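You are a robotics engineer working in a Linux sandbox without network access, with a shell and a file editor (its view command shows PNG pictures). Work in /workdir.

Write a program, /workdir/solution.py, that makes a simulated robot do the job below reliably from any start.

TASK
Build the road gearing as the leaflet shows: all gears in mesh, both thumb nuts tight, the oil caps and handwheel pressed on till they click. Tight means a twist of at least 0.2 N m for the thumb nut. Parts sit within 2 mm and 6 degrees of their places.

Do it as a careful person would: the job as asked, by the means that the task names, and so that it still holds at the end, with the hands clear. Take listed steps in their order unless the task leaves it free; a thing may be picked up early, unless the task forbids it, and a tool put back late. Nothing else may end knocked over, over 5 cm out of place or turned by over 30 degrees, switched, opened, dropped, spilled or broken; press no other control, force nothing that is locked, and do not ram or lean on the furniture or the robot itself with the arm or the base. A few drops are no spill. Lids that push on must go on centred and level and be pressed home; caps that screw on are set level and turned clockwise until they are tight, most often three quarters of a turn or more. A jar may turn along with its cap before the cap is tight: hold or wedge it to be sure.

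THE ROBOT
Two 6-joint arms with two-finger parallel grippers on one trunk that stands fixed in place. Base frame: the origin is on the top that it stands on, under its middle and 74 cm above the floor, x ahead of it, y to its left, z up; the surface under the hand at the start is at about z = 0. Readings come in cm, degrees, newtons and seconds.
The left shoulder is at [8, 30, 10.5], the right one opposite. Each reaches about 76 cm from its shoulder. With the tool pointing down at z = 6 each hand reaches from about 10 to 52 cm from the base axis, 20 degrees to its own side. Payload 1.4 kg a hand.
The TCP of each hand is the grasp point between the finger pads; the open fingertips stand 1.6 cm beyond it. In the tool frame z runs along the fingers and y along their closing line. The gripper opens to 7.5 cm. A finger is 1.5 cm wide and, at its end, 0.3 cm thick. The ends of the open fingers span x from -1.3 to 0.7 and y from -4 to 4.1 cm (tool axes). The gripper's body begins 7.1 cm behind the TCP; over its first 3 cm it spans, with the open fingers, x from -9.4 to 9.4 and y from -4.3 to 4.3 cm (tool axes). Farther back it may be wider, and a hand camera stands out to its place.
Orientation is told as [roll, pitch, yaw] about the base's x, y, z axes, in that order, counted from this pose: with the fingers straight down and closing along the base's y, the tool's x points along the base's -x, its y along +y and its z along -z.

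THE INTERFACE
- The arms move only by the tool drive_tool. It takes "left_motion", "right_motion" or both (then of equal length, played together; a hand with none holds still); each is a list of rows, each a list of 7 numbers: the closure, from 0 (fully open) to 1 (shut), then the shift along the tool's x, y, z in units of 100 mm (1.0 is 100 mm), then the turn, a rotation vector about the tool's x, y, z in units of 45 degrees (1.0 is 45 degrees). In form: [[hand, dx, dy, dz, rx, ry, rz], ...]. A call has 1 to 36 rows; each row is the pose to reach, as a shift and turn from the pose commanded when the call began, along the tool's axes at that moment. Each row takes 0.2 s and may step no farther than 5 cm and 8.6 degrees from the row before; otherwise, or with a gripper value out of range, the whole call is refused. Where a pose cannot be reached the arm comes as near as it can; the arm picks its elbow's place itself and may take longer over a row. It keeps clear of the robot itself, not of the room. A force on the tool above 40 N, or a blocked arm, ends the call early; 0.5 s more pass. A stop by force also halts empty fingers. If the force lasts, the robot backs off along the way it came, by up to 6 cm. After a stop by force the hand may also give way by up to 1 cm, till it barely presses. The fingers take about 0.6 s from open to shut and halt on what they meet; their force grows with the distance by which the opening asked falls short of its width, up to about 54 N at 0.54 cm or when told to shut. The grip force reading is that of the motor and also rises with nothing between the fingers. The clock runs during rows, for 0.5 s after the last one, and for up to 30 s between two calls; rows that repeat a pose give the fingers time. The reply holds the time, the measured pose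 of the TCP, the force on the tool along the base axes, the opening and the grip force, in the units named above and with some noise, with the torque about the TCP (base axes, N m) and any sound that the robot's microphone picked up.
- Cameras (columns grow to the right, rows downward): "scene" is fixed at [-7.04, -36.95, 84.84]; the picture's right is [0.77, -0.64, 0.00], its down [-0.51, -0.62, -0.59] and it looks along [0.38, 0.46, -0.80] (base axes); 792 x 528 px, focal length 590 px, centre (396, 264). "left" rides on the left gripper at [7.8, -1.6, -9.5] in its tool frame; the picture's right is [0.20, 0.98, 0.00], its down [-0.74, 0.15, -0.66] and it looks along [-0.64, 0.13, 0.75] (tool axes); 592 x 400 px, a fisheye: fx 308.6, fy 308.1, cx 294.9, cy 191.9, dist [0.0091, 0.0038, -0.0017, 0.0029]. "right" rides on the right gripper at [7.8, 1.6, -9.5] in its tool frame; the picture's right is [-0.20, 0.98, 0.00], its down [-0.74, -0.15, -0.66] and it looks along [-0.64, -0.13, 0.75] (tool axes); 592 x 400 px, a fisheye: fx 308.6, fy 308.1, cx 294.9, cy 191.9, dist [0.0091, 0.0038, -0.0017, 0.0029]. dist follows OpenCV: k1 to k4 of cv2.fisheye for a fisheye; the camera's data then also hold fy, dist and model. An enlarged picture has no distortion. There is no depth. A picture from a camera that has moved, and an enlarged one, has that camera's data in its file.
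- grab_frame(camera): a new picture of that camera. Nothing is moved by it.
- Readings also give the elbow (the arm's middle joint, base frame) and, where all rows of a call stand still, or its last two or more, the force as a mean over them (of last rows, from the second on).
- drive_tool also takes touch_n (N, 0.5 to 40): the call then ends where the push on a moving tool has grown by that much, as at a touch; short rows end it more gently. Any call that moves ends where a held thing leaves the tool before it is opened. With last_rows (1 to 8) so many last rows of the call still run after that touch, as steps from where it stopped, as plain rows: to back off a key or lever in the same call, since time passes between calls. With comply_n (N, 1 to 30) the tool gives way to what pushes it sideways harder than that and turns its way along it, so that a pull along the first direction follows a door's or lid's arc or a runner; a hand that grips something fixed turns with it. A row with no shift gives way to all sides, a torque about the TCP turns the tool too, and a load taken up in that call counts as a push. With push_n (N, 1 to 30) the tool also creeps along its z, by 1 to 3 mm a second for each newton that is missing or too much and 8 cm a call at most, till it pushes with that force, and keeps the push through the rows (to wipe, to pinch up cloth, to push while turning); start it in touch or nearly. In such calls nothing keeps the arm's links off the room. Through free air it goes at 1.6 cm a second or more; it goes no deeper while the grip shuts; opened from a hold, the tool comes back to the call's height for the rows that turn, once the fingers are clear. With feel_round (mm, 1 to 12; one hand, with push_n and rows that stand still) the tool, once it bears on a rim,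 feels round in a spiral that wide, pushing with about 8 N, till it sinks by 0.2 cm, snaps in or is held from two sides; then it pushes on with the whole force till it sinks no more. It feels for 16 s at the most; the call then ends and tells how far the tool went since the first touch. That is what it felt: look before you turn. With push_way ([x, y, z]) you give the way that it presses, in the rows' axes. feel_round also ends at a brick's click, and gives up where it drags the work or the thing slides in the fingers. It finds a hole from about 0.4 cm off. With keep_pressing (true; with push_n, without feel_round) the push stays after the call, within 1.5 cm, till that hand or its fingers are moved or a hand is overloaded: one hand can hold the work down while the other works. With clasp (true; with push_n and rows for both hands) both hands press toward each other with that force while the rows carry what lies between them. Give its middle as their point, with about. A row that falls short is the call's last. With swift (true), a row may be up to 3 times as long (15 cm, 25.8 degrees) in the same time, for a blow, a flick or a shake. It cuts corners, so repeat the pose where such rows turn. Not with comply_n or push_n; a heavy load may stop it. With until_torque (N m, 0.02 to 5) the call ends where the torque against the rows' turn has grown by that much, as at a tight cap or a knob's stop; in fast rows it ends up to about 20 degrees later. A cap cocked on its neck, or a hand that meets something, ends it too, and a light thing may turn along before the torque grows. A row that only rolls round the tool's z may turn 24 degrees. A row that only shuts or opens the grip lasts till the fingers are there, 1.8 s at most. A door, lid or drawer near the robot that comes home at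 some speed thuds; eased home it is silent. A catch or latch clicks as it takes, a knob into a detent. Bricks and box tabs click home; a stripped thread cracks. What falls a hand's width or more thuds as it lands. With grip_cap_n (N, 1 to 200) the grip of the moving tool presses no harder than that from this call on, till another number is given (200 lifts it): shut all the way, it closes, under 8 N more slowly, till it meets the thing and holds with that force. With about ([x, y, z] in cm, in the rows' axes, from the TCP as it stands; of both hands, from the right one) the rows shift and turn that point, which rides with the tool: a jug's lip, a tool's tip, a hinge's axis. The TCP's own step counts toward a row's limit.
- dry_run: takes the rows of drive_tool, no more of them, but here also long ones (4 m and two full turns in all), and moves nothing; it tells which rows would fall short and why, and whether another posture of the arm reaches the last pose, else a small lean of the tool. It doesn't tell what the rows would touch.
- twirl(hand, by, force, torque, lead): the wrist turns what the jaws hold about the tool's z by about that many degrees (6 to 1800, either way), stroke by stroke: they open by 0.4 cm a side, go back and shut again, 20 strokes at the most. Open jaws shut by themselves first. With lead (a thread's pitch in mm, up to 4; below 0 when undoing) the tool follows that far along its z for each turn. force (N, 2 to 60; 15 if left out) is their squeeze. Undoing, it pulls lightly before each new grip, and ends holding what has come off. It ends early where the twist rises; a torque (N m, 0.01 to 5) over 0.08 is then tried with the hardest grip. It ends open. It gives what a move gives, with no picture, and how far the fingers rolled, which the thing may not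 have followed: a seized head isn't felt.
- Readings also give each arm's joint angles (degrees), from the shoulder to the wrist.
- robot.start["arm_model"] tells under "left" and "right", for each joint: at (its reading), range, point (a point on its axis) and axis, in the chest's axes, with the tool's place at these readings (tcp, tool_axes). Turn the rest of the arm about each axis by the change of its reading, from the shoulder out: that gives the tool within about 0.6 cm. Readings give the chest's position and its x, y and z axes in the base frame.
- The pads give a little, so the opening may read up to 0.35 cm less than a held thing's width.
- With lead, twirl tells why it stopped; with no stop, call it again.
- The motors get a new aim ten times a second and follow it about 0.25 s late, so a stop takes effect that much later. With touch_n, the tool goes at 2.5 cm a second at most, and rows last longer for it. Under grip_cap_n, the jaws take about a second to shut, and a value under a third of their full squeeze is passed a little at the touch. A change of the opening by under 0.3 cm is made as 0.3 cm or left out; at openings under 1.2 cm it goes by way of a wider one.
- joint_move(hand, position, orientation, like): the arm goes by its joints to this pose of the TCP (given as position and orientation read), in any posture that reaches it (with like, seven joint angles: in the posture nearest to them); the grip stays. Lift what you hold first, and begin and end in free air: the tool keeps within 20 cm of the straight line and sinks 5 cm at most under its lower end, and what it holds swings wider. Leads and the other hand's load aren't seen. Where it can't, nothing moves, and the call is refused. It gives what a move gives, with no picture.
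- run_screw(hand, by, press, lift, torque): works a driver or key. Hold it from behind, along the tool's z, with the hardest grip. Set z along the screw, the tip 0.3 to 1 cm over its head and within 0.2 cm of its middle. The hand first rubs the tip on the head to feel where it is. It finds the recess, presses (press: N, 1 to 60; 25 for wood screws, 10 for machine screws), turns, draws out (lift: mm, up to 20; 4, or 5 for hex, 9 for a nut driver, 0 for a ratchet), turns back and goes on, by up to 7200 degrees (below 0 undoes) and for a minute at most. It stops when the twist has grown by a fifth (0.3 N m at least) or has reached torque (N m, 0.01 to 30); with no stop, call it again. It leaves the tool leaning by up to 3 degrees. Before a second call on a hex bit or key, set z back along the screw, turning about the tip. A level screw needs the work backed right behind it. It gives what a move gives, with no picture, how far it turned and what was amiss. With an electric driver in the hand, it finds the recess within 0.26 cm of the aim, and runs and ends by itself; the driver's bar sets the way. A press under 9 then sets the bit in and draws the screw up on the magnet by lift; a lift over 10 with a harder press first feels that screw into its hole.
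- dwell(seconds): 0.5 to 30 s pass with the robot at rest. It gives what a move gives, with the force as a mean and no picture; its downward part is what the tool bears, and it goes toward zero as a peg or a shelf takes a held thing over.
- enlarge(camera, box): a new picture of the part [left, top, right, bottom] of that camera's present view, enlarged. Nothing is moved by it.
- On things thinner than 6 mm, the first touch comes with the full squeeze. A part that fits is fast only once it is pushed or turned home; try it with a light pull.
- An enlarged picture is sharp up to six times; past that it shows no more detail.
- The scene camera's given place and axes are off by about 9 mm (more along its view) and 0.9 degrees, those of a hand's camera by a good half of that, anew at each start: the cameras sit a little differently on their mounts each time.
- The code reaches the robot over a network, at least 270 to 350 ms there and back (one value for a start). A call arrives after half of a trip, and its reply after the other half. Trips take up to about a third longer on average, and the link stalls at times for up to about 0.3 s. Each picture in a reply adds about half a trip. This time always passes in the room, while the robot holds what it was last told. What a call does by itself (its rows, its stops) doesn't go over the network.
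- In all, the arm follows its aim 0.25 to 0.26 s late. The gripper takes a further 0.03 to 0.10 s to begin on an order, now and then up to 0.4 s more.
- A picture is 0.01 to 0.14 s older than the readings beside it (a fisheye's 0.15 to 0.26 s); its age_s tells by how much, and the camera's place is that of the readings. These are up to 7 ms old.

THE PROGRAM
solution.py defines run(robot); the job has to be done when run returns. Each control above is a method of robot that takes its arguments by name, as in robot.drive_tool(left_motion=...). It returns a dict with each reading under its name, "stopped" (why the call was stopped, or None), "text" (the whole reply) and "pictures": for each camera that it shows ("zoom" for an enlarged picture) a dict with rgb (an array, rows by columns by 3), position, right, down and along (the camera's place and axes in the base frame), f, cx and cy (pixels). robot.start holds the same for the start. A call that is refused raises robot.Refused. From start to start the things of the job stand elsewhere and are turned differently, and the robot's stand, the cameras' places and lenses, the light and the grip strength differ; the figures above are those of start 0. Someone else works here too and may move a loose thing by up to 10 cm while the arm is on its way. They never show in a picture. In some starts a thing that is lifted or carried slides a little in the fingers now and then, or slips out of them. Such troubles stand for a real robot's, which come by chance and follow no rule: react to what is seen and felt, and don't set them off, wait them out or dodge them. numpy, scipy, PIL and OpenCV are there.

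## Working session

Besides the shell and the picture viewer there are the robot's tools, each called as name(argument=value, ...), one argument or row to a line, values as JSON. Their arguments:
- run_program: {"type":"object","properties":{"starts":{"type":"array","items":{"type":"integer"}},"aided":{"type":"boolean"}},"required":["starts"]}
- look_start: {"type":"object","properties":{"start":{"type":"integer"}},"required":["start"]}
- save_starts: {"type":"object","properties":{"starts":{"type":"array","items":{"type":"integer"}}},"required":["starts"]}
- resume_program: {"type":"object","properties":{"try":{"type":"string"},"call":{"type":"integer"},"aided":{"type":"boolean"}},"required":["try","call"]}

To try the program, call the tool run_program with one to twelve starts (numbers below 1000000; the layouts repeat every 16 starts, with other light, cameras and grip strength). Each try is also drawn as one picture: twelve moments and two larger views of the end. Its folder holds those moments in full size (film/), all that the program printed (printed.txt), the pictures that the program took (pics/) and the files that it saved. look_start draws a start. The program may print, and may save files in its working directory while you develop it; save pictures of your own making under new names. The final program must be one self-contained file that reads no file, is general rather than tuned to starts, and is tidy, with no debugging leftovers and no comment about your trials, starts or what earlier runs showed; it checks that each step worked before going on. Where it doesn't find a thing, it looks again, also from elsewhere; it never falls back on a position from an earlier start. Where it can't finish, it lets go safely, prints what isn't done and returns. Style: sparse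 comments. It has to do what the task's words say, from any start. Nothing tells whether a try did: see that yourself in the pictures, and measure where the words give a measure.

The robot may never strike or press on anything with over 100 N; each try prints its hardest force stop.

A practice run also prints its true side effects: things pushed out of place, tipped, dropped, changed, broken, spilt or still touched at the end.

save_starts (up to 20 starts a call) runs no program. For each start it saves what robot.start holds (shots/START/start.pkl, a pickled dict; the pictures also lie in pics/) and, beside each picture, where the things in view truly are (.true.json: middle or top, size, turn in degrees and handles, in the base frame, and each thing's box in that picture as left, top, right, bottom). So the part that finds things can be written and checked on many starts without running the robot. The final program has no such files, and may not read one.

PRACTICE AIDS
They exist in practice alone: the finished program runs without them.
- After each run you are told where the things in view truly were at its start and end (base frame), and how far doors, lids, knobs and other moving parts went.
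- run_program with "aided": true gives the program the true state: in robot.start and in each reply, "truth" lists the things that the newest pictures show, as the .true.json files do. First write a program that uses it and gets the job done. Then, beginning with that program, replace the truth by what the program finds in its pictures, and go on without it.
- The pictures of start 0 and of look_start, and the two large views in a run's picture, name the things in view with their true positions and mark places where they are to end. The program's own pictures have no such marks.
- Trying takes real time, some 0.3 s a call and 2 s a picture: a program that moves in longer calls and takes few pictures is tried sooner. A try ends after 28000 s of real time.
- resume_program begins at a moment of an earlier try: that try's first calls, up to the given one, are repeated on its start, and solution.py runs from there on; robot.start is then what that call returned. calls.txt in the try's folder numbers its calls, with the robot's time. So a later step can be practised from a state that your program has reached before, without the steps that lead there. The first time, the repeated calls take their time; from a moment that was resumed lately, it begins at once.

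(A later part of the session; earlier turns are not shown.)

```bash
cd /workdir; cat runs/004_start0/printed.txt | head -80
```

```text
still 0.9 [39.82, 29.68, 11.13] [-0.2, 1.2, 0.1] [-0.3, -0.8, 0.5] [0.4, 25.8, 0.0, 76.1, 79.2, 89.8, 0.5] None [] wall 0.44
t: 0.9
left_position: [39.82, 29.68, 11.13]
left_orientation: [-0.2, 1.2, 0.1]
left_contact_force: [-0.3, -0.8, 0.5]
left_mean force: [0.0, 0.08, 0.38]
left_moment: [-0.01, -0.02, 0.01]
left_finger_gap: 7.5
left_finger_force: 0.2
left_joint angles: [0.4, 25.8, 0.0, 76.1, 79.2, 89.8, 0.5]
left_elbow: [19.51, 29.89, 34.3]
right_position: [39.67, -29.64, 11.89]
right_orientation: [0.3, 2.3, 0.1]
right_contact_force: [-0.7, -0.4, -1.3]
right_mean force: [0.17, -0.19, 0.09]
right_moment: [0.01, -0.01, -0.02]
right_finger_gap: 7.5
right_finger_force: 0.0
right_joint angles: [0.5, 26.7, 0.0, 73.4, 82.2, 89.7, 0.4]
right_elbow: [19.91, -29.9, 34.09]
left joints allow a turn about the tool's z of: [120.0, -120.0]
chest position: [0.02, -0.01, 10.48]
chest axes: [[1.0, 0.0, 0.0], [0.0, 1.0, 0.0], [0.0, 0.0, 1.0]]
dict_keys(['stopped', 'text', 't', 'left_position', 'left_orientation', 'left_contact_force', 'left_mean force', 'left_moment', 'left_finger_gap', 'left_finger_force', 'left_joint angles', 'left_elbow', 'right_position', 'right_orientation', 'right_contact_force', 'right_mean force', 'right_moment', 'right_finger_gap', 'right_finger_force', 'right_joint angles', 'right_elbow', "left joints allow a turn about the tool's z of", 'chest position', 'chest axes', 'pictures'])
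up5 2.6 [40.15, 29.7, 14.62] [-0.2, 0.1, 0.2] [2.2, -0.6, 1.3] [0.3, 26.5, 0.0, 67.0, 86.6, 89.8, 0.5] None [] wall 0.70
still 4.0 [40.17, 29.67, 14.61] [-0.2, 0.1, 0.1] [0.4, -0.3, 0.1] [0.4, 26.5, 0.0, 66.9, 86.6, 89.8, 0.5] None [] wall 0.58
back10 6.0 [29.85, 29.66, 14.9] [-0.2, 1.2, 0.0] [0.7, 0.0, 1.5] [0.6, 3.5, 0.0, 95.8, 81.9, 89.8, 0.6] None [] wall 0.84
y+1mm 7.0 [29.81, 29.76, 14.89] [-0.2, 1.3, 0.2] [0.1, -0.2, -0.5] [0.3, 3.5, 0.0, 95.8, 82.0, 89.8, 0.5] None [] wall 0.60
y+1mm 8.1 [29.81, 29.78, 14.89] [-0.2, 1.3, 0.2] [0.6, -0.1, 0.7] [0.3, 3.5, 0.0, 95.8, 82.0, 89.8, 0.5] None [] wall 0.43
y+1mm 9.2 [29.78, 29.92, 14.89] [-0.2, 1.3, 0.3] [-0.2, -0.3, -0.2] [0.0, 3.5, 0.0, 95.9, 82.0, 89.8, 0.2] None [] wall 0.46
y+1mm 10.3 [29.78, 29.92, 14.89] [-0.2, 1.3, 0.3] [0.6, -0.2, -0.5] [0.0, 3.5, 0.0, 95.9, 82.0, 89.8, 0.3] None [] wall 0.47
y+1mm 11.3 [29.77, 30.08, 14.9] [-0.2, 1.3, 0.3] [-0.4, -0.2, -0.1] [-0.3, 3.5, 0.0, 95.9, 82.0, 89.8, -0.1] None [] wall 0.43
y+1mm 12.4 [29.8, 30.21, 14.88] [-0.2, 1.3, 0.3] [0.6, 0.2, 0.2] [-0.6, 3.4, 0.0, 95.9, 82.0, 89.8, -0.3] None [] wall 0.56
y-1mm 13.5 [29.8, 30.2, 14.88] [-0.2, 1.3, 0.3] [-0.2, 0.1, 1.5] [-0.6, 3.4, 0.0, 95.9, 82.0, 89.8, -0.3] None [] wall 0.43
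y-1mm 14.5 [29.78, 30.14, 14.88] [-0.2, 1.3, 0.1] [0.4, -1.2, 0.2] [-0.4, 3.4, 0.0, 95.9, 82.0, 89.8, -0.3] None [] wall 0.45
y-1mm 15.6 [29.77, 30.06, 14.88] [-0.2, 1.3, 0.1] [0.7, 0.4, 0.1] [-0.3, 3.4, 0.0, 95.9, 82.0, 89.8, -0.2] None [] wall 0.44
y-1mm 16.7 [29.74, 30.04, 14.87] [-0.2, 1.4, 0.1] [-1.3, -0.3, -1.6] [-0.2, 3.4, 0.0, 96.0, 82.0, 89.8, -0.1] None [] wall 0.45
y-1mm 17.8 [29.75, 29.86, 14.86] [-0.2, 1.3, 0.1] [0.3, -0.2, 0.3] [0.1, 3.4, 0.0, 96.0, 82.0, 89.8, 0.2] None [] wall 0.54
y-1mm 18.8 [29.76, 29.81, 14.86] [-0.2, 1.4, 0.1] [0.0, 0.5, 0.3] [0.2, 3.4, 0.0, 96.0, 82.0, 89.8, 0.3] None [] wall 0.46
y-1mm 19.9 [29.75, 29.71, 14.87] [-0.2, 1.3, 0.1] [1.2, 0.4, 1.4] [0.5, 3.4, 0.0, 96.0, 82.0, 89.8, 0.5] None [] wall 0.43
y-1mm 20.9 [29.76, 29.57, 14.87] [-0.2, 1.3, 0.1] [0.1, -0.3, 0.4] [0.7, 3.4, 0.0, 96.0, 82.0, 89.8, 0.8] None [] wall 0.45
x+1mm 22.0 [29.74, 29.54, 14.86] [-0.2, 1.3, 0.1] [1.3, -0.9, 1.0] [0.8, 3.3, 0.0, 96.0, 82.0, 89.8, 0.9] None [] wall 0.43
x+1mm 23.1 [29.69, 29.62, 14.92] [-0.2, 1.1, 0.2] [2.0, -1.2, 1.4] [0.6, 3.1, 0.0, 96.1, 81.9, 89.8, 0.9] None [] wall 0.52
x+1mm 24.1 [29.55, 29.55, 14.91] [-0.2, 1.2, 0.2] [1.0, 0.1, 0.5] [0.7, 2.8, 0.0, 96.4, 81.9, 89.8, 0.9] None [] wall 0.42
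x+1mm 25.2 [29.5, 29.54, 14.88] [-0.2, 1.3, 0.1] [0.9, 0.1, 0.2] [0.8, 2.8, 0.0, 96.6, 81.9, 89.8, 0.9] None [] wall 0.42
x+1mm 26.3 [29.42, 29.53, 14.88] [-0.2, 1.3, 0.1] [0.3, 0.2, 0.3] [0.8, 2.6, 0.0, 96.8, 81.9, 89.8, 0.9] None [] wall 0.45
x+1mm 27.4 [29.23, 29.55, 14.85] [-0.2, 1.3, 0.1] [0.5, -0.1, 0.4] [0.8, 2.2, 0.0, 97.2, 81.9, 89.8, 0.9] None [] wall 0.45
x-1mm 28.4 [29.21, 29.52, 14.85] [-0.2, 1.4, 0.1] [-1.1, -0.3, -1.0] [0.9, 2.3, 0.0, 97.2, 81.9, 89.8, 0.9] None [] wall 0.59
x-1mm 29.5 [29.3, 29.54, 14.83] [-0.2, 1.2, 0.1] [-1.2, 1.0, 0.4] [0.8, 2.3, 0.0, 97.2, 81.7, 89.8, 0.9] None [] wall 0.46
x-1mm 30.6 [29.43, 29.62, 14.91] [-0.2, 1.0, 0.2] [-3.1, -0.4, -1.2] [0.7, 2.4, 0.0, 96.9, 81.7, 89.8, 0.9] None [] wall 0.45
x-1mm 31.7 [29.48, 29.53, 14.85] [-0.2, 1.1, 0.1] [-0.8, -0.6, -0.8] [0.8, 2.6, 0.0, 96.8, 81.7, 89.8, 0.9] None [] wall 0.47
x-1mm 32.7 [29.55, 29.54, 14.87] [-0.2, 1.1, 0.1] [-0.7, -0.1, -0.3] [0.8, 2.7, 0.0, 96.6, 81.7, 89.8, 0.9] None [] wall 0.45
x-1mm 33.8 [29.67, 29.54, 14.87] [-0.2, 1.1, 0.1] [-1.1, 0.0, -0.7] [0.8, 2.9, 0.0, 96.4, 81.7, 89.8, 0.9] None [] wall 0.60
x-1mm 34.9 [29.76, 29.54, 14.84] [-0.2, 1.1, 0.1] [-1.0, 0.2, -1.0] [0.8, 3.2, 0.0, 96.2, 81.7, 89.8, 0.9] None [] wall 0.45
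x-1mm 35.9 [29.9, 29.51, 14.84] [-0.2, 1.1, 0.1] [-0.8, -0.1, -0.9] [0.8, 3.5, 0.0, 95.9, 81.7, 89.8, 0.9] None [] wall 0.43
z+1mm 37.0 [29.99, 29.62, 14.82] [-0.2, 0.9, 0.3] [1.6, -0.1, 0.7] [0.6, 3.4, 0.0, 95.9, 81.5, 89.8, 0.9] None [] wall 0.42
z+1mm 38.0 [29.94, 29.53, 14.83] [-0.2, 0.9, 0.1] [-0.4, 0.7, -0.3] [0.8, 3.4, 0.0, 95.9, 81.6, 89.8, 0.9] None [] wall 0.44
z+1mm 39.1 [30.04, 29.54, 14.73] [-0.2, 0.7, 0.2] [0.2, -1.5, 1.2] [0.7, 3.4, 0.0, 96.1, 81.2, 89.8, 0.9] None [] wall 0.61
z+1mm 40.2 [30.03, 29.57, 14.59] [-0.2, 0.8, 0.2] [0.8, 0.0, 0.8] [0.7, 3.4, 0.0, 96.5, 80.9, 89.8, 0.9] None [] wall 0.44
z+1mm 41.2 [30.01, 29.56, 14.48] [-0.2, 0.8, 0.2] [0.0, -0.3, 1.1] [0.7, 3.4, 0.0, 96.7, 80.7, 89.8, 0.9] None [] wall 0.47
z+1mm 42.3 [30.09, 29.51, 14.45] [-0.2, 0.7, 0.1] [0.1, 1.0, -0.1] [0.8, 3.5, 0.0, 96.7, 80.5, 89.8, 1.0] None [] wall 0.43
z-1mm 43.4 [30.07, 29.5, 14.46] [-0.2, 0.7, 0.1] [0.8, -0.3, -0.2] [0.8, 3.5, 0.0, 96.7, 80.6, 89.8, 1.0] None [] wall 0.41
z-1mm 44.5 [30.03, 29.6, 14.48] [-0.2, 0.9, 0.2] [-1.7, 0.3, -0.4] [0.7, 3.5, 0.0, 96.7, 80.7, 89.8, 0.9] None [] wall 0.57
z-1mm 45.6 [30.0, 29.57, 14.52] [-0.2, 0.9, 0.2] [-0.8, -0.1, -0.9] [0.7, 3.5, 0.0, 96.6, 80.8, 89.8, 0.9] None [] wall 0.43
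z-1mm 46.6 [29.96, 29.49, 14.52] [-0.2, 1.0, 0.1] [0.3, 0.6, -0.9] [0.9, 3.5, 0.0, 96.6, 80.9, 89.8, 1.0] None [] wall 0.43
z-1mm 47.7 [29.95, 29.52, 14.62] [-0.2, 1.0, 0.2] [-1.3, 0.0, -0.2] [0.8, 3.5, 0.0, 96.3, 81.1, 89.8, 0.9] None [] wall 0.43
z-1mm 48.8 [29.98, 29.54, 14.83] [-0.2, 0.9, 0.2] [-1.8, 0.3, -2.1] [0.8, 3.5, 0.0, 95.8, 81.6, 89.8, 0.9] None [] wall 0.44
z-1mm 49.9 [29.96, 29.54, 14.95] [-0.2, 1.0, 0.2] [-0.3, -0.2, -1.3] [0.7, 3.5, 0.0, 95.6, 81.9, 89.8, 0.9] None [] wall 0.60
z-1mm 50.9 [29.96, 29.6, 15.02] [-0.2, 1.0, 0.3] [1.5, -0.4, 0.0] [0.7, 3.5, 0.0, 95.4, 82.0, 89.8, 0.9] None [] wall 0.47
taken dict_keys(['stopped', 'text', 'taken', 'pictures']) 0.8497929573059082 {'position': array([22.2 , 27.96, 24.57]), 'right': array([-2.056e-01,  9.787e-01,  6.000e-04]), 'down': array([0.7495, 0.157 , 0.6431]), 'along': array([ 0.6293,  0.1327, -0.7658]), 'f': 308.6, 'cx': 294.9, 'cy': 191.9, 'fy': 308.1, 'dist': array([ 0.0091,  0.0038, -0.0017,  0.0029]), 'model': 'fisheye', 'age_s': 0.17}
2.77 times; it has an f, cx and cy of its own dict_keys(['stopped', 'text', '2.77 times; it has an f, cx and cy of its own', 'pictures']) 0.8222403526306152 {'position': array([22.2 , 27.96, 24.57]), 'right': array([-2.056e-01,  9.787e-01,  6.000e-04]), 'down': array([0.7495, 0.1571, 0.6432]), 'along': array([ 0.6293,  0.1328, -0.7657]), 'f': 855.4, 'cx': 279.6, 'cy': 369.9, 'age_s': 0.164, 'rgb': (592, 592, 3)}
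{'stopped': None, 'text': 'left hand would fall short: row 1 (row 1: joint 4 at its end (1 is at the shoulder); short by 20.0 cm and 0.0 degrees; no clear posture reaches the last pose from here)', 'left hand would fall short': 'row 1 (row 1: joint 4 at its end (1 is at the shoulder); short by 20.0 cm and 0.0 degrees; no clear posture reaches the last pose from here)', 'pictures': {}}
```

```bash
mkdir -p /workdir/src /workdir/exp; cd /workdir
cat > src/base0.py <<'EOF'
import numpy as np, cv2, time, pickle
from scipy.spatial.transform import Rotation as Rot

DOWN = np.diag([-1.0, 1.0, -1.0])
def rot(v): return cv2.Rodrigues(np.asarray(v, float))[0]
def rotvec(R): return Rot.from_matrix(R).as_rotvec()
def rz(deg): return rot([0, 0, np.radians(deg)])
def ry(deg): return rot([0, np.radians(deg), 0])
def rx(deg): return rot([np.radians(deg), 0, 0])
def pose(R, p):
    T = np.eye(4); T[:3, :3] = R; T[:3, 3] = p
    return T
def inv(T): return pose(T[:3, :3].T, -T[:3, :3].T @ T[:3, 3])
def tool(p, yaw=0, pitch=0, roll=0): return pose(rz(yaw) @ ry(pitch) @ rx(roll) @ DOWN, p)
def read_pose(r, h):
    a = r[h + '_orientation']
    return tool(r[h + '_position'], a[2], a[1], a[0])
LOG = []
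def log(*a):
    with open('log.txt', 'a') as f: print(*a, file=f)
class Arm:
    def __init__(s, robot, h):
        s.robot, s.h = robot, h
        s.r = robot.start
        s.cmd = read_pose(s.r, h)
        s.grip = 0.0
    @property
    def T(s): return read_pose(s.r, s.h)
    def go(s, T, step=2.5, turn=7, hold=1, **kw):
        while True:
            D = inv(s.cmd) @ T
            d, w = D[:3, 3], rotvec(D[:3, :3])
            n = int(max(1, np.ceil(np.linalg.norm(d) / step), np.ceil(np.degrees(np.linalg.norm(w)) / turn)))
            m = min(n, 34)
            rows = [[s.grip, *(d * i / n / 10), *(np.degrees(w) * i / n / 45)] for i in range(1, m + 1)]
            rows += [rows[-1]] * hold
            s.r = s.robot.drive_tool(**{s.h + '_motion': [[float(x) for x in r] for r in rows]}, **kw)
            s.cmd = s.cmd @ pose(rot(w * m / n), d * m / n)
            LOG.append(('move', s.h, s.cmd.copy(), {k: v for k, v in s.r.items() if k != 'pictures'}))
            if s.r['stopped']: log('stopped', s.r['stopped'])
            if m == n or s.r['stopped']: return s.r
    def look(s, box=None, tag=''):
        r = s.robot.grab_frame(camera=s.h) if box is None else s.robot.enlarge(camera=s.h, box=[int(b) for b in box])
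        p = list(r['pictures'].values())[0]
        LOG.append(('pic', s.h, tag, p, r.get('truth')))
        return p
def save():
    pickle.dump(LOG, open('log.pkl', 'wb'))
EOF
cat > exp/e1.py <<'EOF'
def run(robot):
    L, R = Arm(robot, 'left'), Arm(robot, 'right')
    LOG.append(('start', {k: v for k, v in robot.start.items()}))
    R.go(tool([30, -38, 16], -10))
    for p, yaw, pitch in [([30,20,18],0,0),([22,14,18],-30,0),([20,10,14],0,0),([20,10,22],0,10),([28,14,16],-80,0),([24,4,16],-50,0),([24,18,16],20,0)]:
        L.go(tool(p, yaw, pitch))
        L.look(tag='full')
        L.look([100,0,500,400])
    L.grip = 1; L.go(L.cmd, hold=5); L.look(); L.look([240,140,360,260])
    L.grip = .8; L.go(L.cmd, hold=5); L.look(); L.look([240,140,360,260])
    L.grip = 0
    L.go(tool([28, 14, 20], 0))
    R.go(tool([30, -8, 18], 80, -45))
    R.look(); R.look([100,0,500,400])
    L.go(tool([28, 12, 14], -90))
    R.look(); R.look([100,0,500,400])
    L.go(tool([28, 16, 14], 0))
    R.look(); R.look([100,0,500,400])
    save()
EOF
cat src/base0.py exp/e1.py > solution.py
```

```text
(no output)
```

run_program(
  starts=[0],
)

```text
start 0: the program ran to its end; ended at 50 s after 38 calls; force stops 0; side effects: none; picture: runs/005_start0/film.png
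truly, at the start (base frame, cm): stub axle middle [34.5, -11.8, 3.7], turned -90.0 degrees; stub axle middle [34.5, -16.0, 3.7], turned -90.0 degrees; stub axle middle [34.5, -20.2, 3.7], turned -90.0 degrees; pinion shaft middle [55.7, -19.8, 4.1], turned 64.0 degrees; short spacer middle [32.8, -2.9, 0.5], turned 36.0 degrees; tall spacer middle [40.0, 39.3, 1.0], turned -167.0 degrees; double gear middle [22.1, 37.8, 1.6], turned 169.0 degrees; double gear middle [33.8, 31.3, 1.6], turned -95.0 degrees; final drive gear middle [44.0, 24.8, 1.1], turned -85.0 degrees; bearing bridge middle [36.5, 9.4, 1.9], turned -90.0 degrees; pillar middle [28.5, -12.5, 4.6], turned -90.0 degrees; pillar middle [28.5, -19.5, 4.6], turned -90.0 degrees; thumb nut middle [45.6, 12.7, 0.7], turned 88.0 degrees; thumb nut middle [42.0, 2.5, 0.7], turned -104.0 degrees; oil cap middle [16.7, -10.7, 0.9], turned -137.0 degrees; oil cap middle [12.7, -21.2, 0.9], turned 28.0 degrees
truly, at the end (base frame, cm): stub axle middle [34.5, -11.8, 3.7], turned -90.0 degrees; stub axle middle [34.5, -16.0, 3.7], turned -90.0 degrees; stub axle middle [34.5, -20.2, 3.7], turned -90.0 degrees; pinion shaft middle [55.7, -19.8, 4.1], turned 64.0 degrees; short spacer middle [32.8, -2.9, 0.5], turned 36.0 degrees; tall spacer middle [40.0, 39.3, 1.0], turned -167.0 degrees; double gear middle [22.1, 37.8, 1.6], turned 169.0 degrees; double gear middle [33.8, 31.3, 1.6], turned -95.0 degrees; final drive gear middle [44.0, 24.8, 1.1], turned -85.0 degrees; bearing bridge middle [36.5, 9.4, 1.9], turned -90.0 degrees; pillar middle [28.5, -12.5, 4.6], turned -90.0 degrees; thumb nut middle [45.6, 12.7, 0.7], turned 88.0 degrees; thumb nut middle [42.0, 2.5, 0.7], turned -104.0 degrees; oil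 cap middle [16.7, -10.7, 0.9], turned -137.0 degrees; handwheel middle [42.7, -16.3, 2.9], turned -86.0 degrees; leaflet middle [59.9, 10.0, 13.3], turned -90.0 degrees
```

```bash
cd /workdir; ls runs/005_start0 runs/005_start0/pics | head -80 | tr '\n' ' '; cat > tools.py <<'EOF'
import pickle, cv2, numpy as np, glob
def load(run):
    d = glob.glob(f'/workdir/runs/{run:03d}_*')[0] if isinstance(run,int) else run
    return pickle.load(open(d+'/log.pkl','rb'))
def sheet(ims, cols, name, size=None, labels=None):
    if size: ims=[cv2.resize(i,size,interpolation=cv2.INTER_AREA) for i in ims]
    h=max(i.shape[0] for i in ims); w=max(i.shape[1] for i in ims)
    rows=(len(ims)+cols-1)//cols
    out=np.zeros((rows*h,cols*w,3),np.uint8)
    for k,i in enumerate(ims):
        y,x=k//cols*h,k%cols*w
        out[y:y+i.shape[0],x:x+i.shape[1]]=i
        if labels is not None: cv2.putText(out,str(labels[k]),(x+4,y+16),0,.5,(255,255,0),1,cv2.LINE_AA)
    cv2.imwrite(f'/workdir/v/{name}.png',out[...,::-1])
EOF
python3 - <<'EOF'
from tools import *
L=load(5)
P=[e[3] for e in L if e[0]=='pic']
print([p['rgb'].shape for p in P])
sheet([p['rgb'] for p in P[0:14:2]]+[P[14]['rgb'],P[16]['rgb']],3,'a')
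sheet([p['rgb'] for p in [P[15],P[17],P[19],P[21],P[23],P[5]]],3,'b',(520,520))
EOF
```

```text
runs/005_start0: calls.txt film film.png log.pkl pics printed.txt solution.py  runs/005_start0/pics: 000_left.json 000_left.png 000_right.json 000_right.png 000_scene.json 000_scene.png 003_left.json 003_left.png 004_zoom.json 004_zoom.png 007_left.json 007_left.png 008_zoom.json 008_zoom.png 011_left.json 011_left.png 012_zoom.json 012_zoom.png 014_left.json 014_left.png 015_zoom.json 015_zoom.png 018_left.json 018_left.png 019_zoom.json 019_zoom.png 021_left.json 021_left.png 022_zoom.json 022_zoom.png 025_left.json 025_left.png 026_zoom.json 026_zoom.png 028_left.json 028_left.png 029_zoom.json 029_zoom.png 032_left.json 032_left.png 033_zoom.json 033_zoom.png 037_right.json 037_right.png 038_zoom.json 038_zoom.png 040_right.json 040_right.png 042_zoom.json 042_zoom.png 044_right.json 044_right.png 045_zoom.json 045_zoom.png [(400, 592, 3), (592, 592, 3), (400, 592, 3), (592, 592, 3), (400, 592, 3), (592, 592, 3), (400, 592, 3), (592, 592, 3), (400, 592, 3), (592, 592, 3), (400, 592, 3), (592, 592, 3), (400, 592, 3), (592, 592, 3), (400, 592, 3), (592, 592, 3), (400, 592, 3), (592, 592, 3), (400, 592, 3), (592, 592, 3), (400, 592, 3), (592, 592, 3), (400, 592, 3), (592, 592, 3)]
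```

View /workdir/v/a.png

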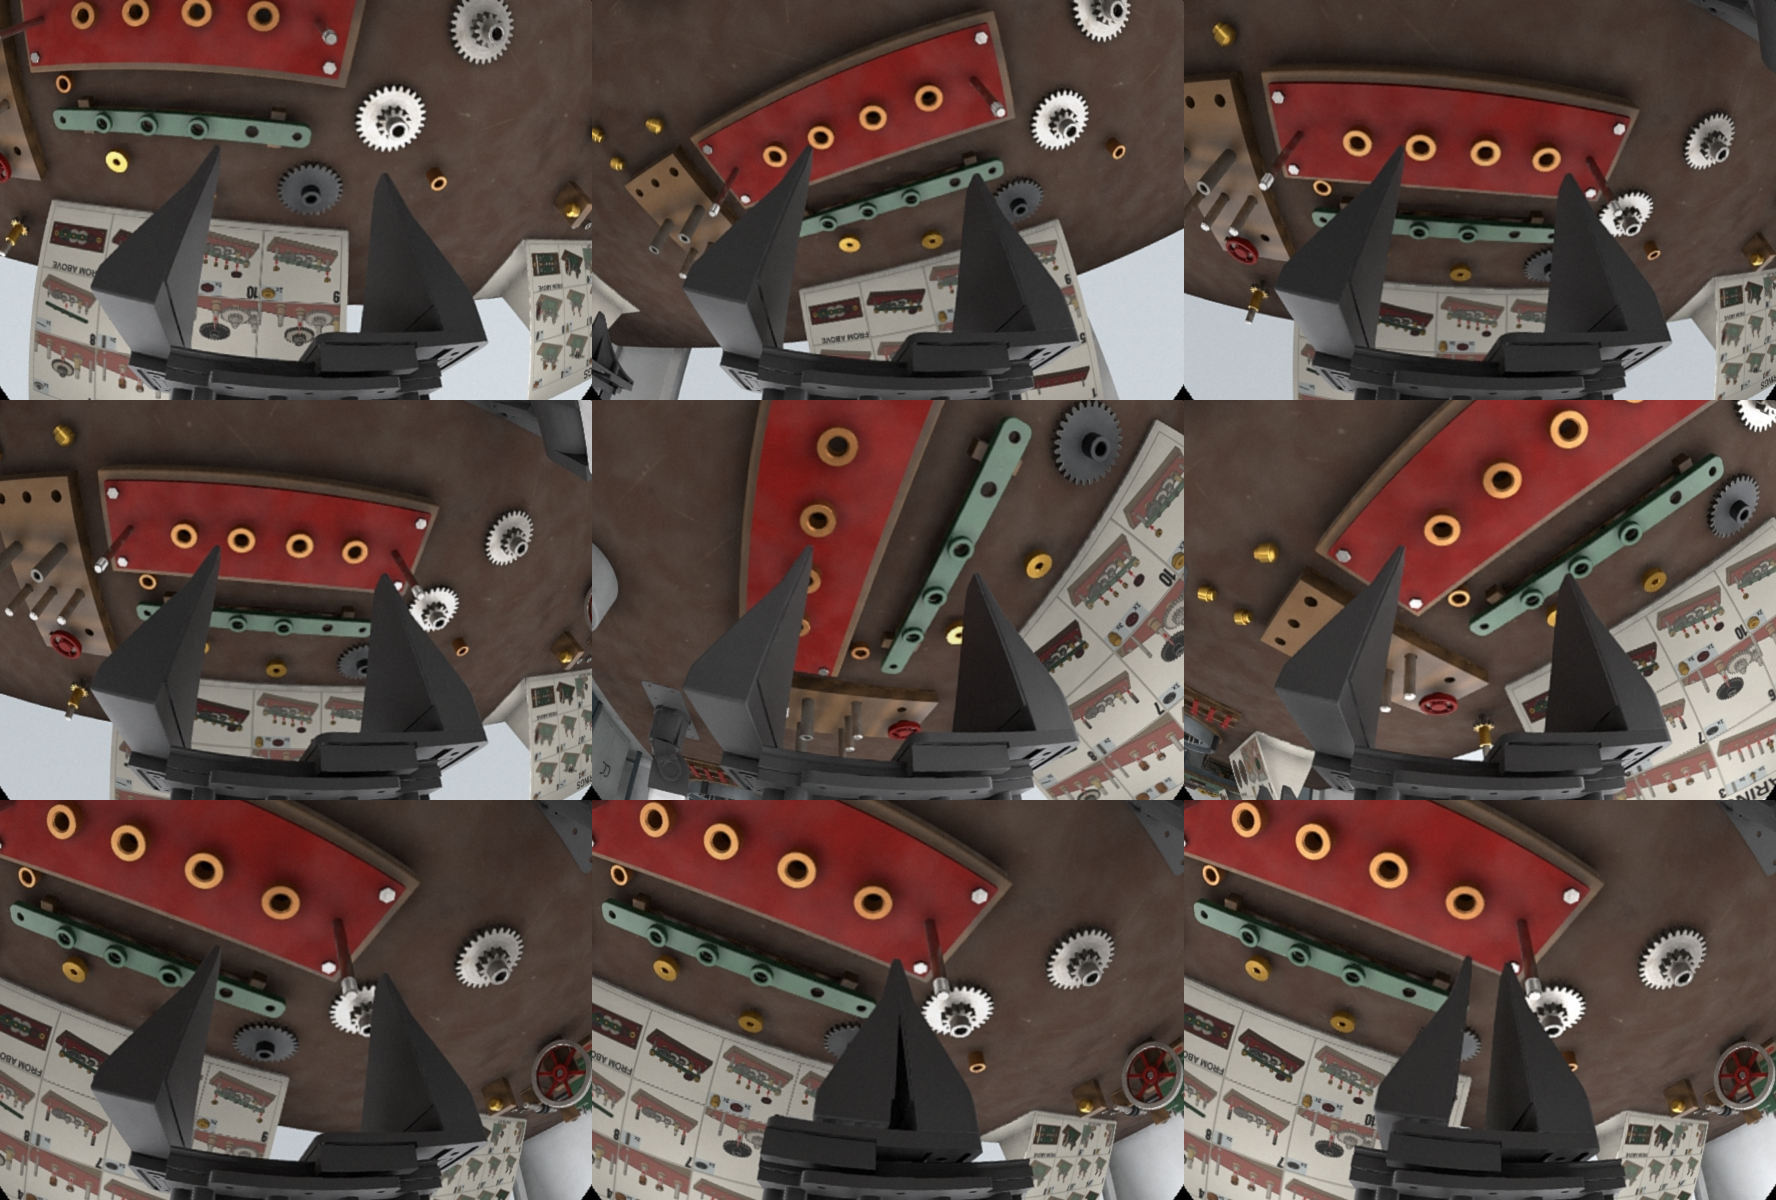

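View /workdir/v/b.png

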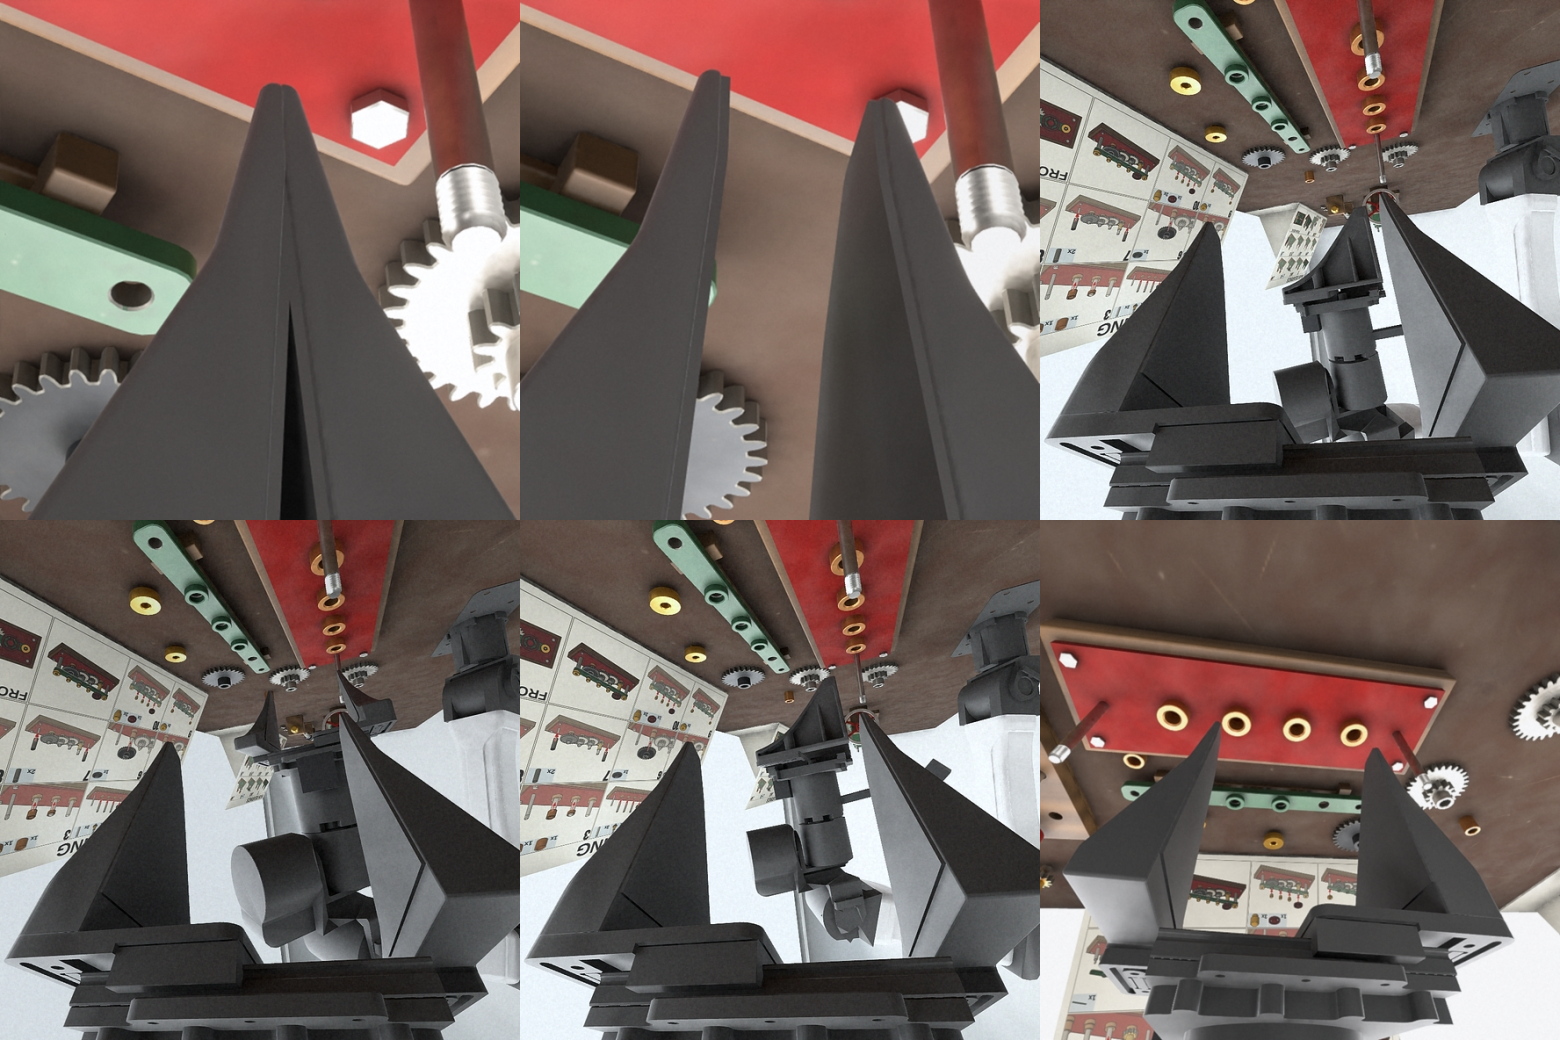

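```bash
cd /workdir; cat > exp/e2.py <<'EOF'
def proj(p, X):
    v = np.array([p['right'], p['down'], p['along']]) @ (np.asarray(X, float) - p['position'])
    r = np.hypot(v[0], v[1]); th = np.arctan2(r, v[2])
    return np.array([p['cx'], p['cy']]) + p['f'] * th * v[:2] / r
def zoom(A, p, X, h, tag):
    c = proj(p, X); c = np.clip(c, [h, h], [592-h, 400-h])
    return A.look([c[0]-h, c[1]-h, c[0]+h, c[1]+h], tag)
def run(robot):
    L, R = Arm(robot, 'left'), Arm(robot, 'right')
    LOG.append(('start', {k: v for k, v in robot.start.items()}))
    L.go(tool([30, 30, 22], 0))
    for p, yaw, pitch, X in [([24,-16,18],0,0,[31,-16,4]),([34,-16,14],0,0,[42.7,-16.3,3]),([30,-24,14],60,-20,[32,-16,4]),([14,-12,8],40,0,[16.7,-10.7,.9]),([14,-14,6],20,0,[16.7,-10.7,.9]),([46,-26,12],30,-20,[55.7,-19.8,4]),([38,-3,10],45,0,[42,2.5,.7])]:
        R.go(tool(p, yaw, pitch))
        f = R.look(tag='full')
        zoom(R, f, X, 80, 'z')
    R.go(tool([28, -16, 20], 40))
    L.go(tool([30, 32, 10], 0)); f = L.look(); zoom(L, f, [33.8,31.3,1.6], 90, 'z')
    L.go(tool([30, 16, 12], -30)); f = L.look(); zoom(L, f, [36.5,9.4,1.6], 90, 'z')
    L.go(tool([28, 16, 12], 0))
    R.go(tool([28, -4, 20], 90, -40))
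    f = R.look(); zoom(R, f, [30,16,17], 110, 'z')
    zoom(R, f, [28,14,13], 50, 'z')
    save()
EOF
cat src/base0.py exp/e2.py > solution.py
```

```text
(no output)
```

run_program(
  starts=[0],
)

```text
start 0: the program ran to its end; ended at 44 s after 34 calls; force stops 0; side effects: none; picture: runs/006_start0/film.png
truly, at the start (base frame, cm): stub axle middle [34.5, -11.8, 3.7], turned -90.0 degrees; stub axle middle [34.5, -16.0, 3.7], turned -90.0 degrees; stub axle middle [34.5, -20.2, 3.7], turned -90.0 degrees; pinion shaft middle [55.7, -19.8, 4.1], turned 64.0 degrees; short spacer middle [32.8, -2.9, 0.5], turned 36.0 degrees; tall spacer middle [40.0, 39.3, 1.0], turned -167.0 degrees; double gear middle [22.1, 37.8, 1.6], turned 169.0 degrees; double gear middle [33.8, 31.3, 1.6], turned -95.0 degrees; final drive gear middle [44.0, 24.8, 1.1], turned -85.0 degrees; bearing bridge middle [36.5, 9.4, 1.9], turned -90.0 degrees; pillar middle [28.5, -12.5, 4.6], turned -90.0 degrees; pillar middle [28.5, -19.5, 4.6], turned -90.0 degrees; thumb nut middle [45.6, 12.7, 0.7], turned 88.0 degrees; thumb nut middle [42.0, 2.5, 0.7], turned -104.0 degrees; oil cap middle [16.7, -10.7, 0.9], turned -137.0 degrees; oil cap middle [12.7, -21.2, 0.9], turned 28.0 degrees
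truly, at the end (base frame, cm): stub axle middle [34.5, -11.8, 3.7], turned -90.0 degrees; stub axle middle [34.5, -16.0, 3.7], turned -90.0 degrees; stub axle middle [34.5, -20.2, 3.7], turned -90.0 degrees; pinion shaft middle [55.7, -19.8, 4.1], turned 64.0 degrees; short spacer middle [32.8, -2.9, 0.5], turned 36.0 degrees; tall spacer middle [40.0, 39.3, 1.0], turned -167.0 degrees; double gear middle [22.1, 37.8, 1.6], turned 169.0 degrees; double gear middle [30.4, 36.9, 1.6], turned -95.0 degrees; final drive gear middle [44.0, 24.8, 1.1], turned -85.0 degrees; bearing bridge middle [36.5, 9.4, 1.9], turned -90.0 degrees; pillar middle [28.5, -12.5, 4.6], turned -90.0 degrees; pillar middle [28.5, -19.5, 4.6], turned -90.0 degrees; thumb nut middle [45.6, 12.7, 0.7], turned 88.0 degrees; thumb nut middle [42.0, 2.5, 0.7], turned -104.0 degrees; oil cap middle [16.7, -10.7, 0.9], turned -137.0 degrees; handwheel middle [42.7, -16.3, 2.9], turned -86.0 degrees
```

```bash
cd /workdir; python3 - <<'EOF'
from tools import *
L=load(6)
P=[e[3] for e in L if e[0]=='pic']
sheet([p['rgb'] for p in P[1:14:2]+[P[15],P[17],P[19],P[20]]],4,'a',(480,480))
EOF
```

```text
(no output)
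```

View /workdir/v/a.png

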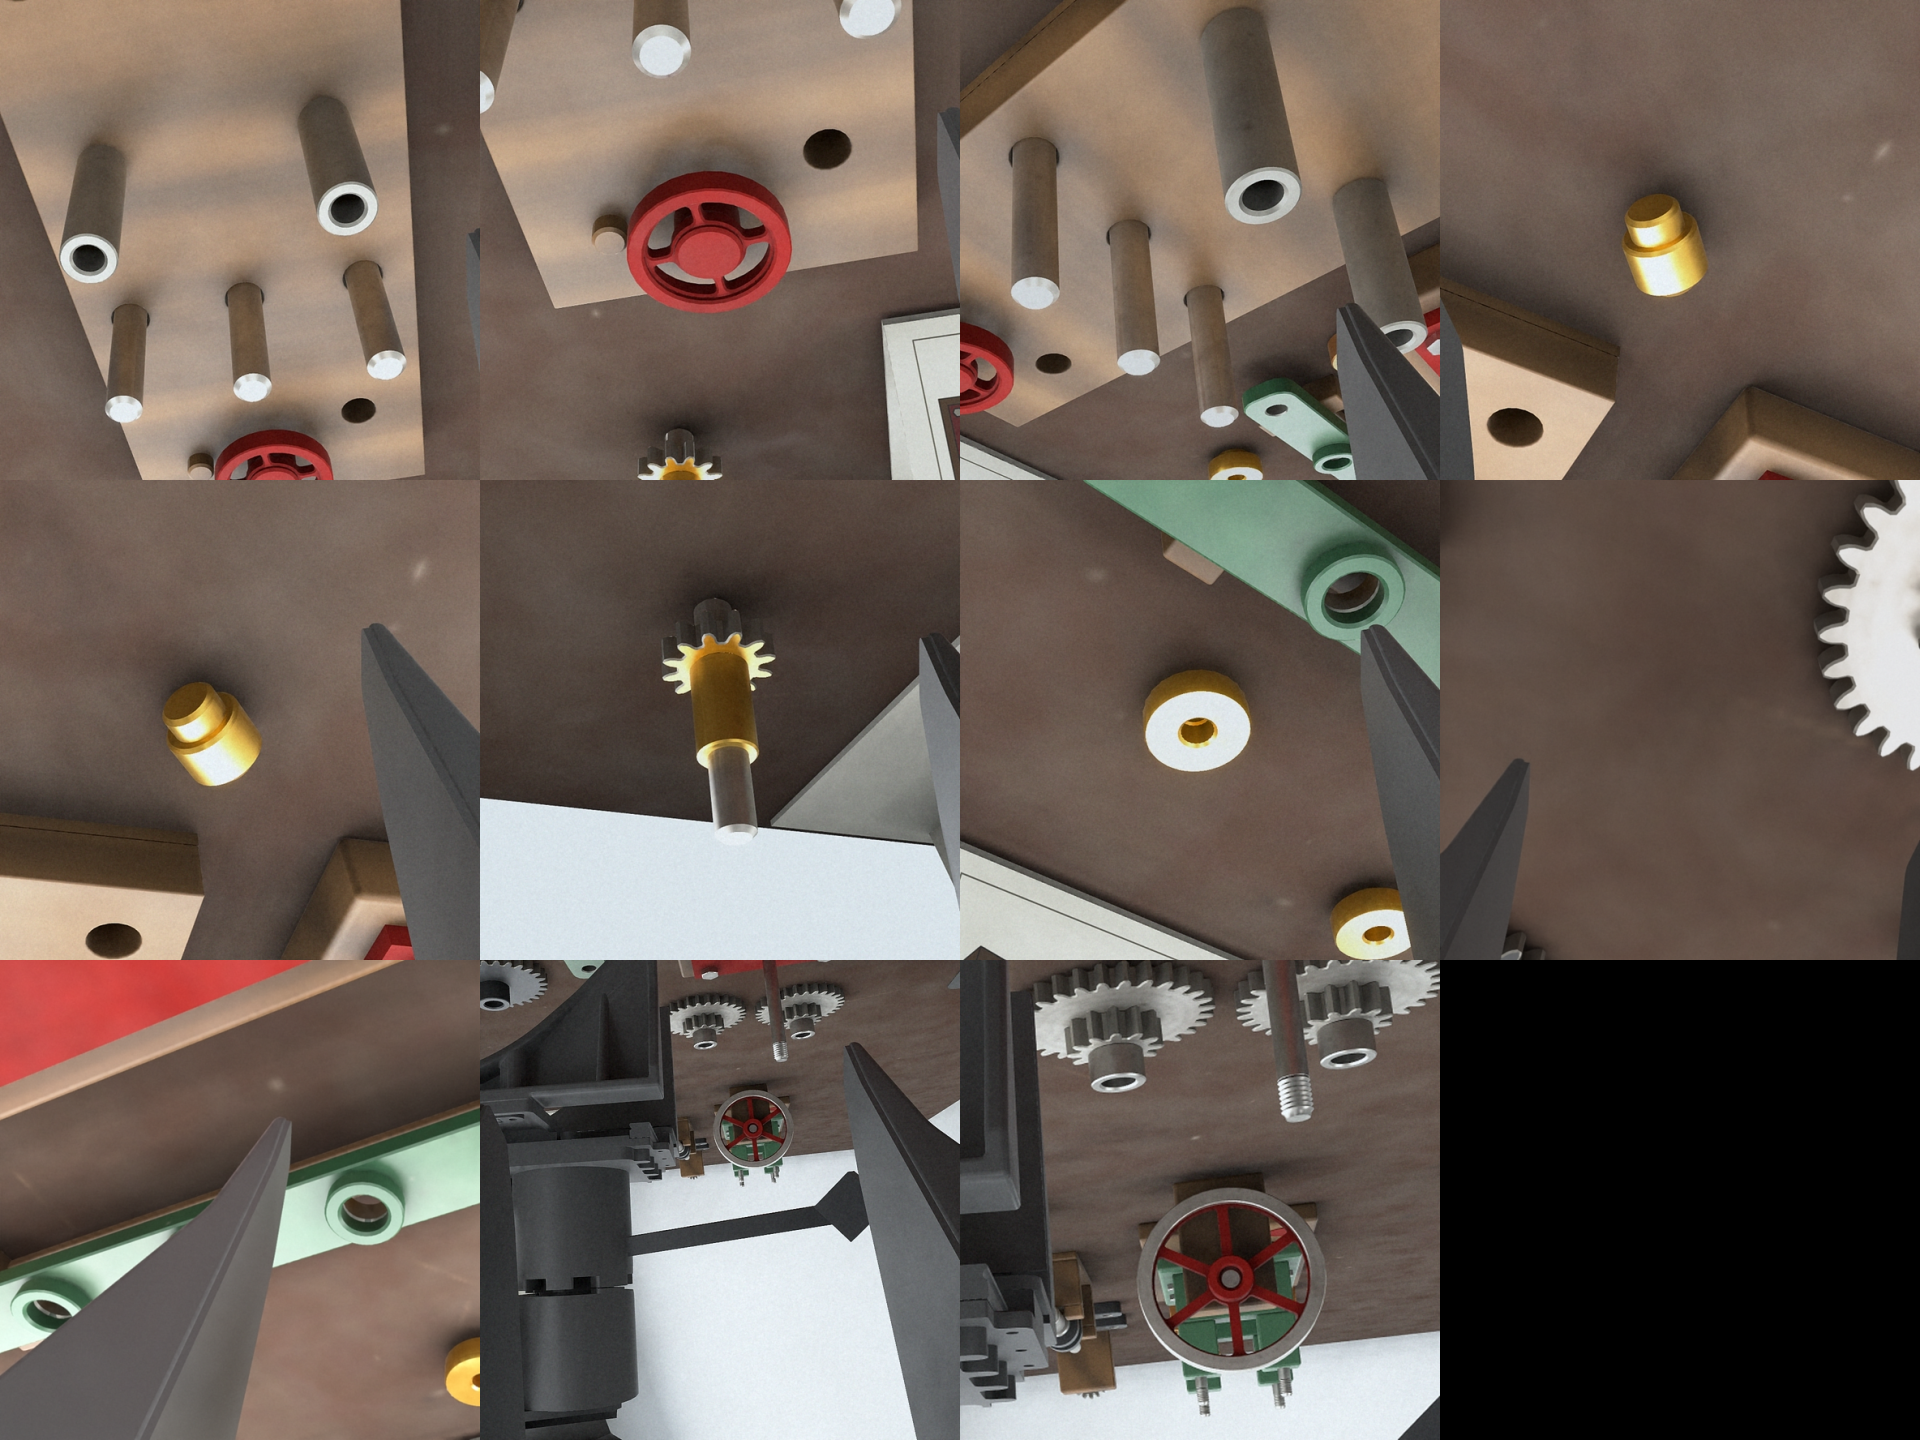

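```bash
cd /workdir; cat > src/cam.py <<'EOF'
class View:
    """A picture with its lens model and the camera pose as read."""

    def __init__(self, pic):
        self.rgb = np.asarray(pic['rgb'])
        self.h, self.w = self.rgb.shape[:2]
        u, _, vt = np.linalg.svd(np.array([pic['right'], pic['down'], pic['along']], float).T)
        self.read = pose(u @ vt, pic['position'])
        self.T = self.read
        self.f = np.array([pic['f'], pic.get('fy', pic['f'])], float)
        self.c = np.array([pic['cx'], pic['cy']], float)
        self.k = np.array(pic['dist'], float) if pic.get('model') == 'fisheye' else None
        if self.k is None:
            self.c = self.c - 0.5
        self.img = self.rgb.astype(np.float32)

    def pixels(self, P):
        P = np.asarray(P, float)
        if self.k is None:
            return self.c + self.f * P[..., :2] / np.maximum(P[..., 2:], 1e-3)
        r = np.maximum(np.hypot(P[..., 0], P[..., 1]), 1e-9)
        a = np.arctan2(r, P[..., 2])
        s, k = np.minimum(a * a, 2.0), self.k
        d = a * (1 + s * (k[0] + s * (k[1] + s * (k[2] + s * k[3]))))
        return self.c + self.f * P[..., :2] * (d / r)[..., None]

    def rays(self, uv):
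        q = (np.asarray(uv, float) - self.c) / self.f
        if self.k is None:
            return unit(np.concatenate([q, np.ones_like(q[..., :1])], -1))
        d = np.maximum(np.linalg.norm(q, axis=-1), 1e-9)
        a, k = d.copy(), self.k
        for _ in range(6):
            s = a * a
            a = d / (1 + s * (k[0] + s * (k[1] + s * (k[2] + s * k[3]))))
        return np.concatenate([q * (np.sin(a) / d)[..., None], np.cos(a)[..., None]], -1)

    def project(self, X):
        return self.pixels(apply(inv(self.T), X))

    def on_plane(self, uv, z):
        d = self.rays(uv) @ self.T[:3, :3].T
        return self.T[:3, 3] + d * ((z - self.T[2, 3]) / np.minimum(d[..., 2:], -1e-3))

    def sample(self, uv, img=None):
        uv = np.asarray(uv, np.float32)
        flat = uv.reshape(-1, uv.shape[-2], 2)
        img = self.img if img is None else img
        out = cv2.remap(img, flat[..., 0], flat[..., 1], cv2.INTER_LINEAR, borderMode=cv2.BORDER_REPLICATE)
        return out.reshape(uv.shape[:-1] + img.shape[2:])

    def inside(self, uv, margin=2):
        return (uv[..., 0] > margin) & (uv[..., 0] < self.w - 1 - margin) & (uv[..., 1] > margin) & (uv[..., 1] < self.h - 1 - margin)


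def unit(v):
    v = np.asarray(v, float)
    return v / np.maximum(np.linalg.norm(v, axis=-1, keepdims=True), 1e-12)


def apply(T, X):
    return np.asarray(X, float) @ T[:3, :3].T + T[:3, 3]
EOF
cat > dev0.py <<'EOF'
exec(open('/workdir/src/base0.py').read()); exec(open('/workdir/src/cam.py').read())
from tools import *
EOF
python3 - <<'EOF'
from dev0 import *
s=pickle.load(open('shots/2/start.pkl','rb'))
v=View(s['pictures']['scene'])
# ortho at z=2.3
xs=np.arange(44,18,-.025); ys=np.arange(28,-26,-.025)
X=np.stack(np.meshgrid(xs,ys,indexing='ij')+(np.full((len(xs),len(ys)),2.3),),-1)
o=v.sample(v.project(X)).astype(np.uint8)
L=load(5); P=[e[3] for e in L if e[0]=='pic']
a=cv2.resize(P[4]['rgb'][40:280,40:500],None,fx=3,fy=3,interpolation=cv2.INTER_CUBIC)
sheet([a],1,'a')
for name,uv,z in [('corner',(306,749),2.3),('c',(492,750),2.3),('c',(308,802),2.3),('c',(490,802),2.3),('bush',(349,773),3),('b',(380,773),3),('b',(411,773),3),('b',(442,773),3),('bolt',(315,753),2.6),('bolt',(313,795),2.6),('bolt',(481,754),2.6),('bolt',(483,795),2.6),('axle',(527,715),6.9),('axle',(552,715),6.9)]:
    print(name, v.on_plane(np.array(uv)-[0,528],z).round(1))
EOF
```

```text
corner [30.3 25.3  2.3]
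c [30.5 -6.5  2.3]
c [20.8 24.4  2.3]
c [21.1 -5.8  2.3]
bush [25.7 17.7  3. ]
b [25.8 12.5  3. ]
b [25.8  7.4  3. ]
b [25.9  2.2  3. ]
bolt [29.5 23.7  2.6]
bolt [21.9 23.6  2.6]
bolt [29.6 -4.5  2.6]
bolt [22.2 -4.6  2.6]
axle [ 34.9 -11.8   6.9]
axle [ 34.9 -16.    6.9]
```

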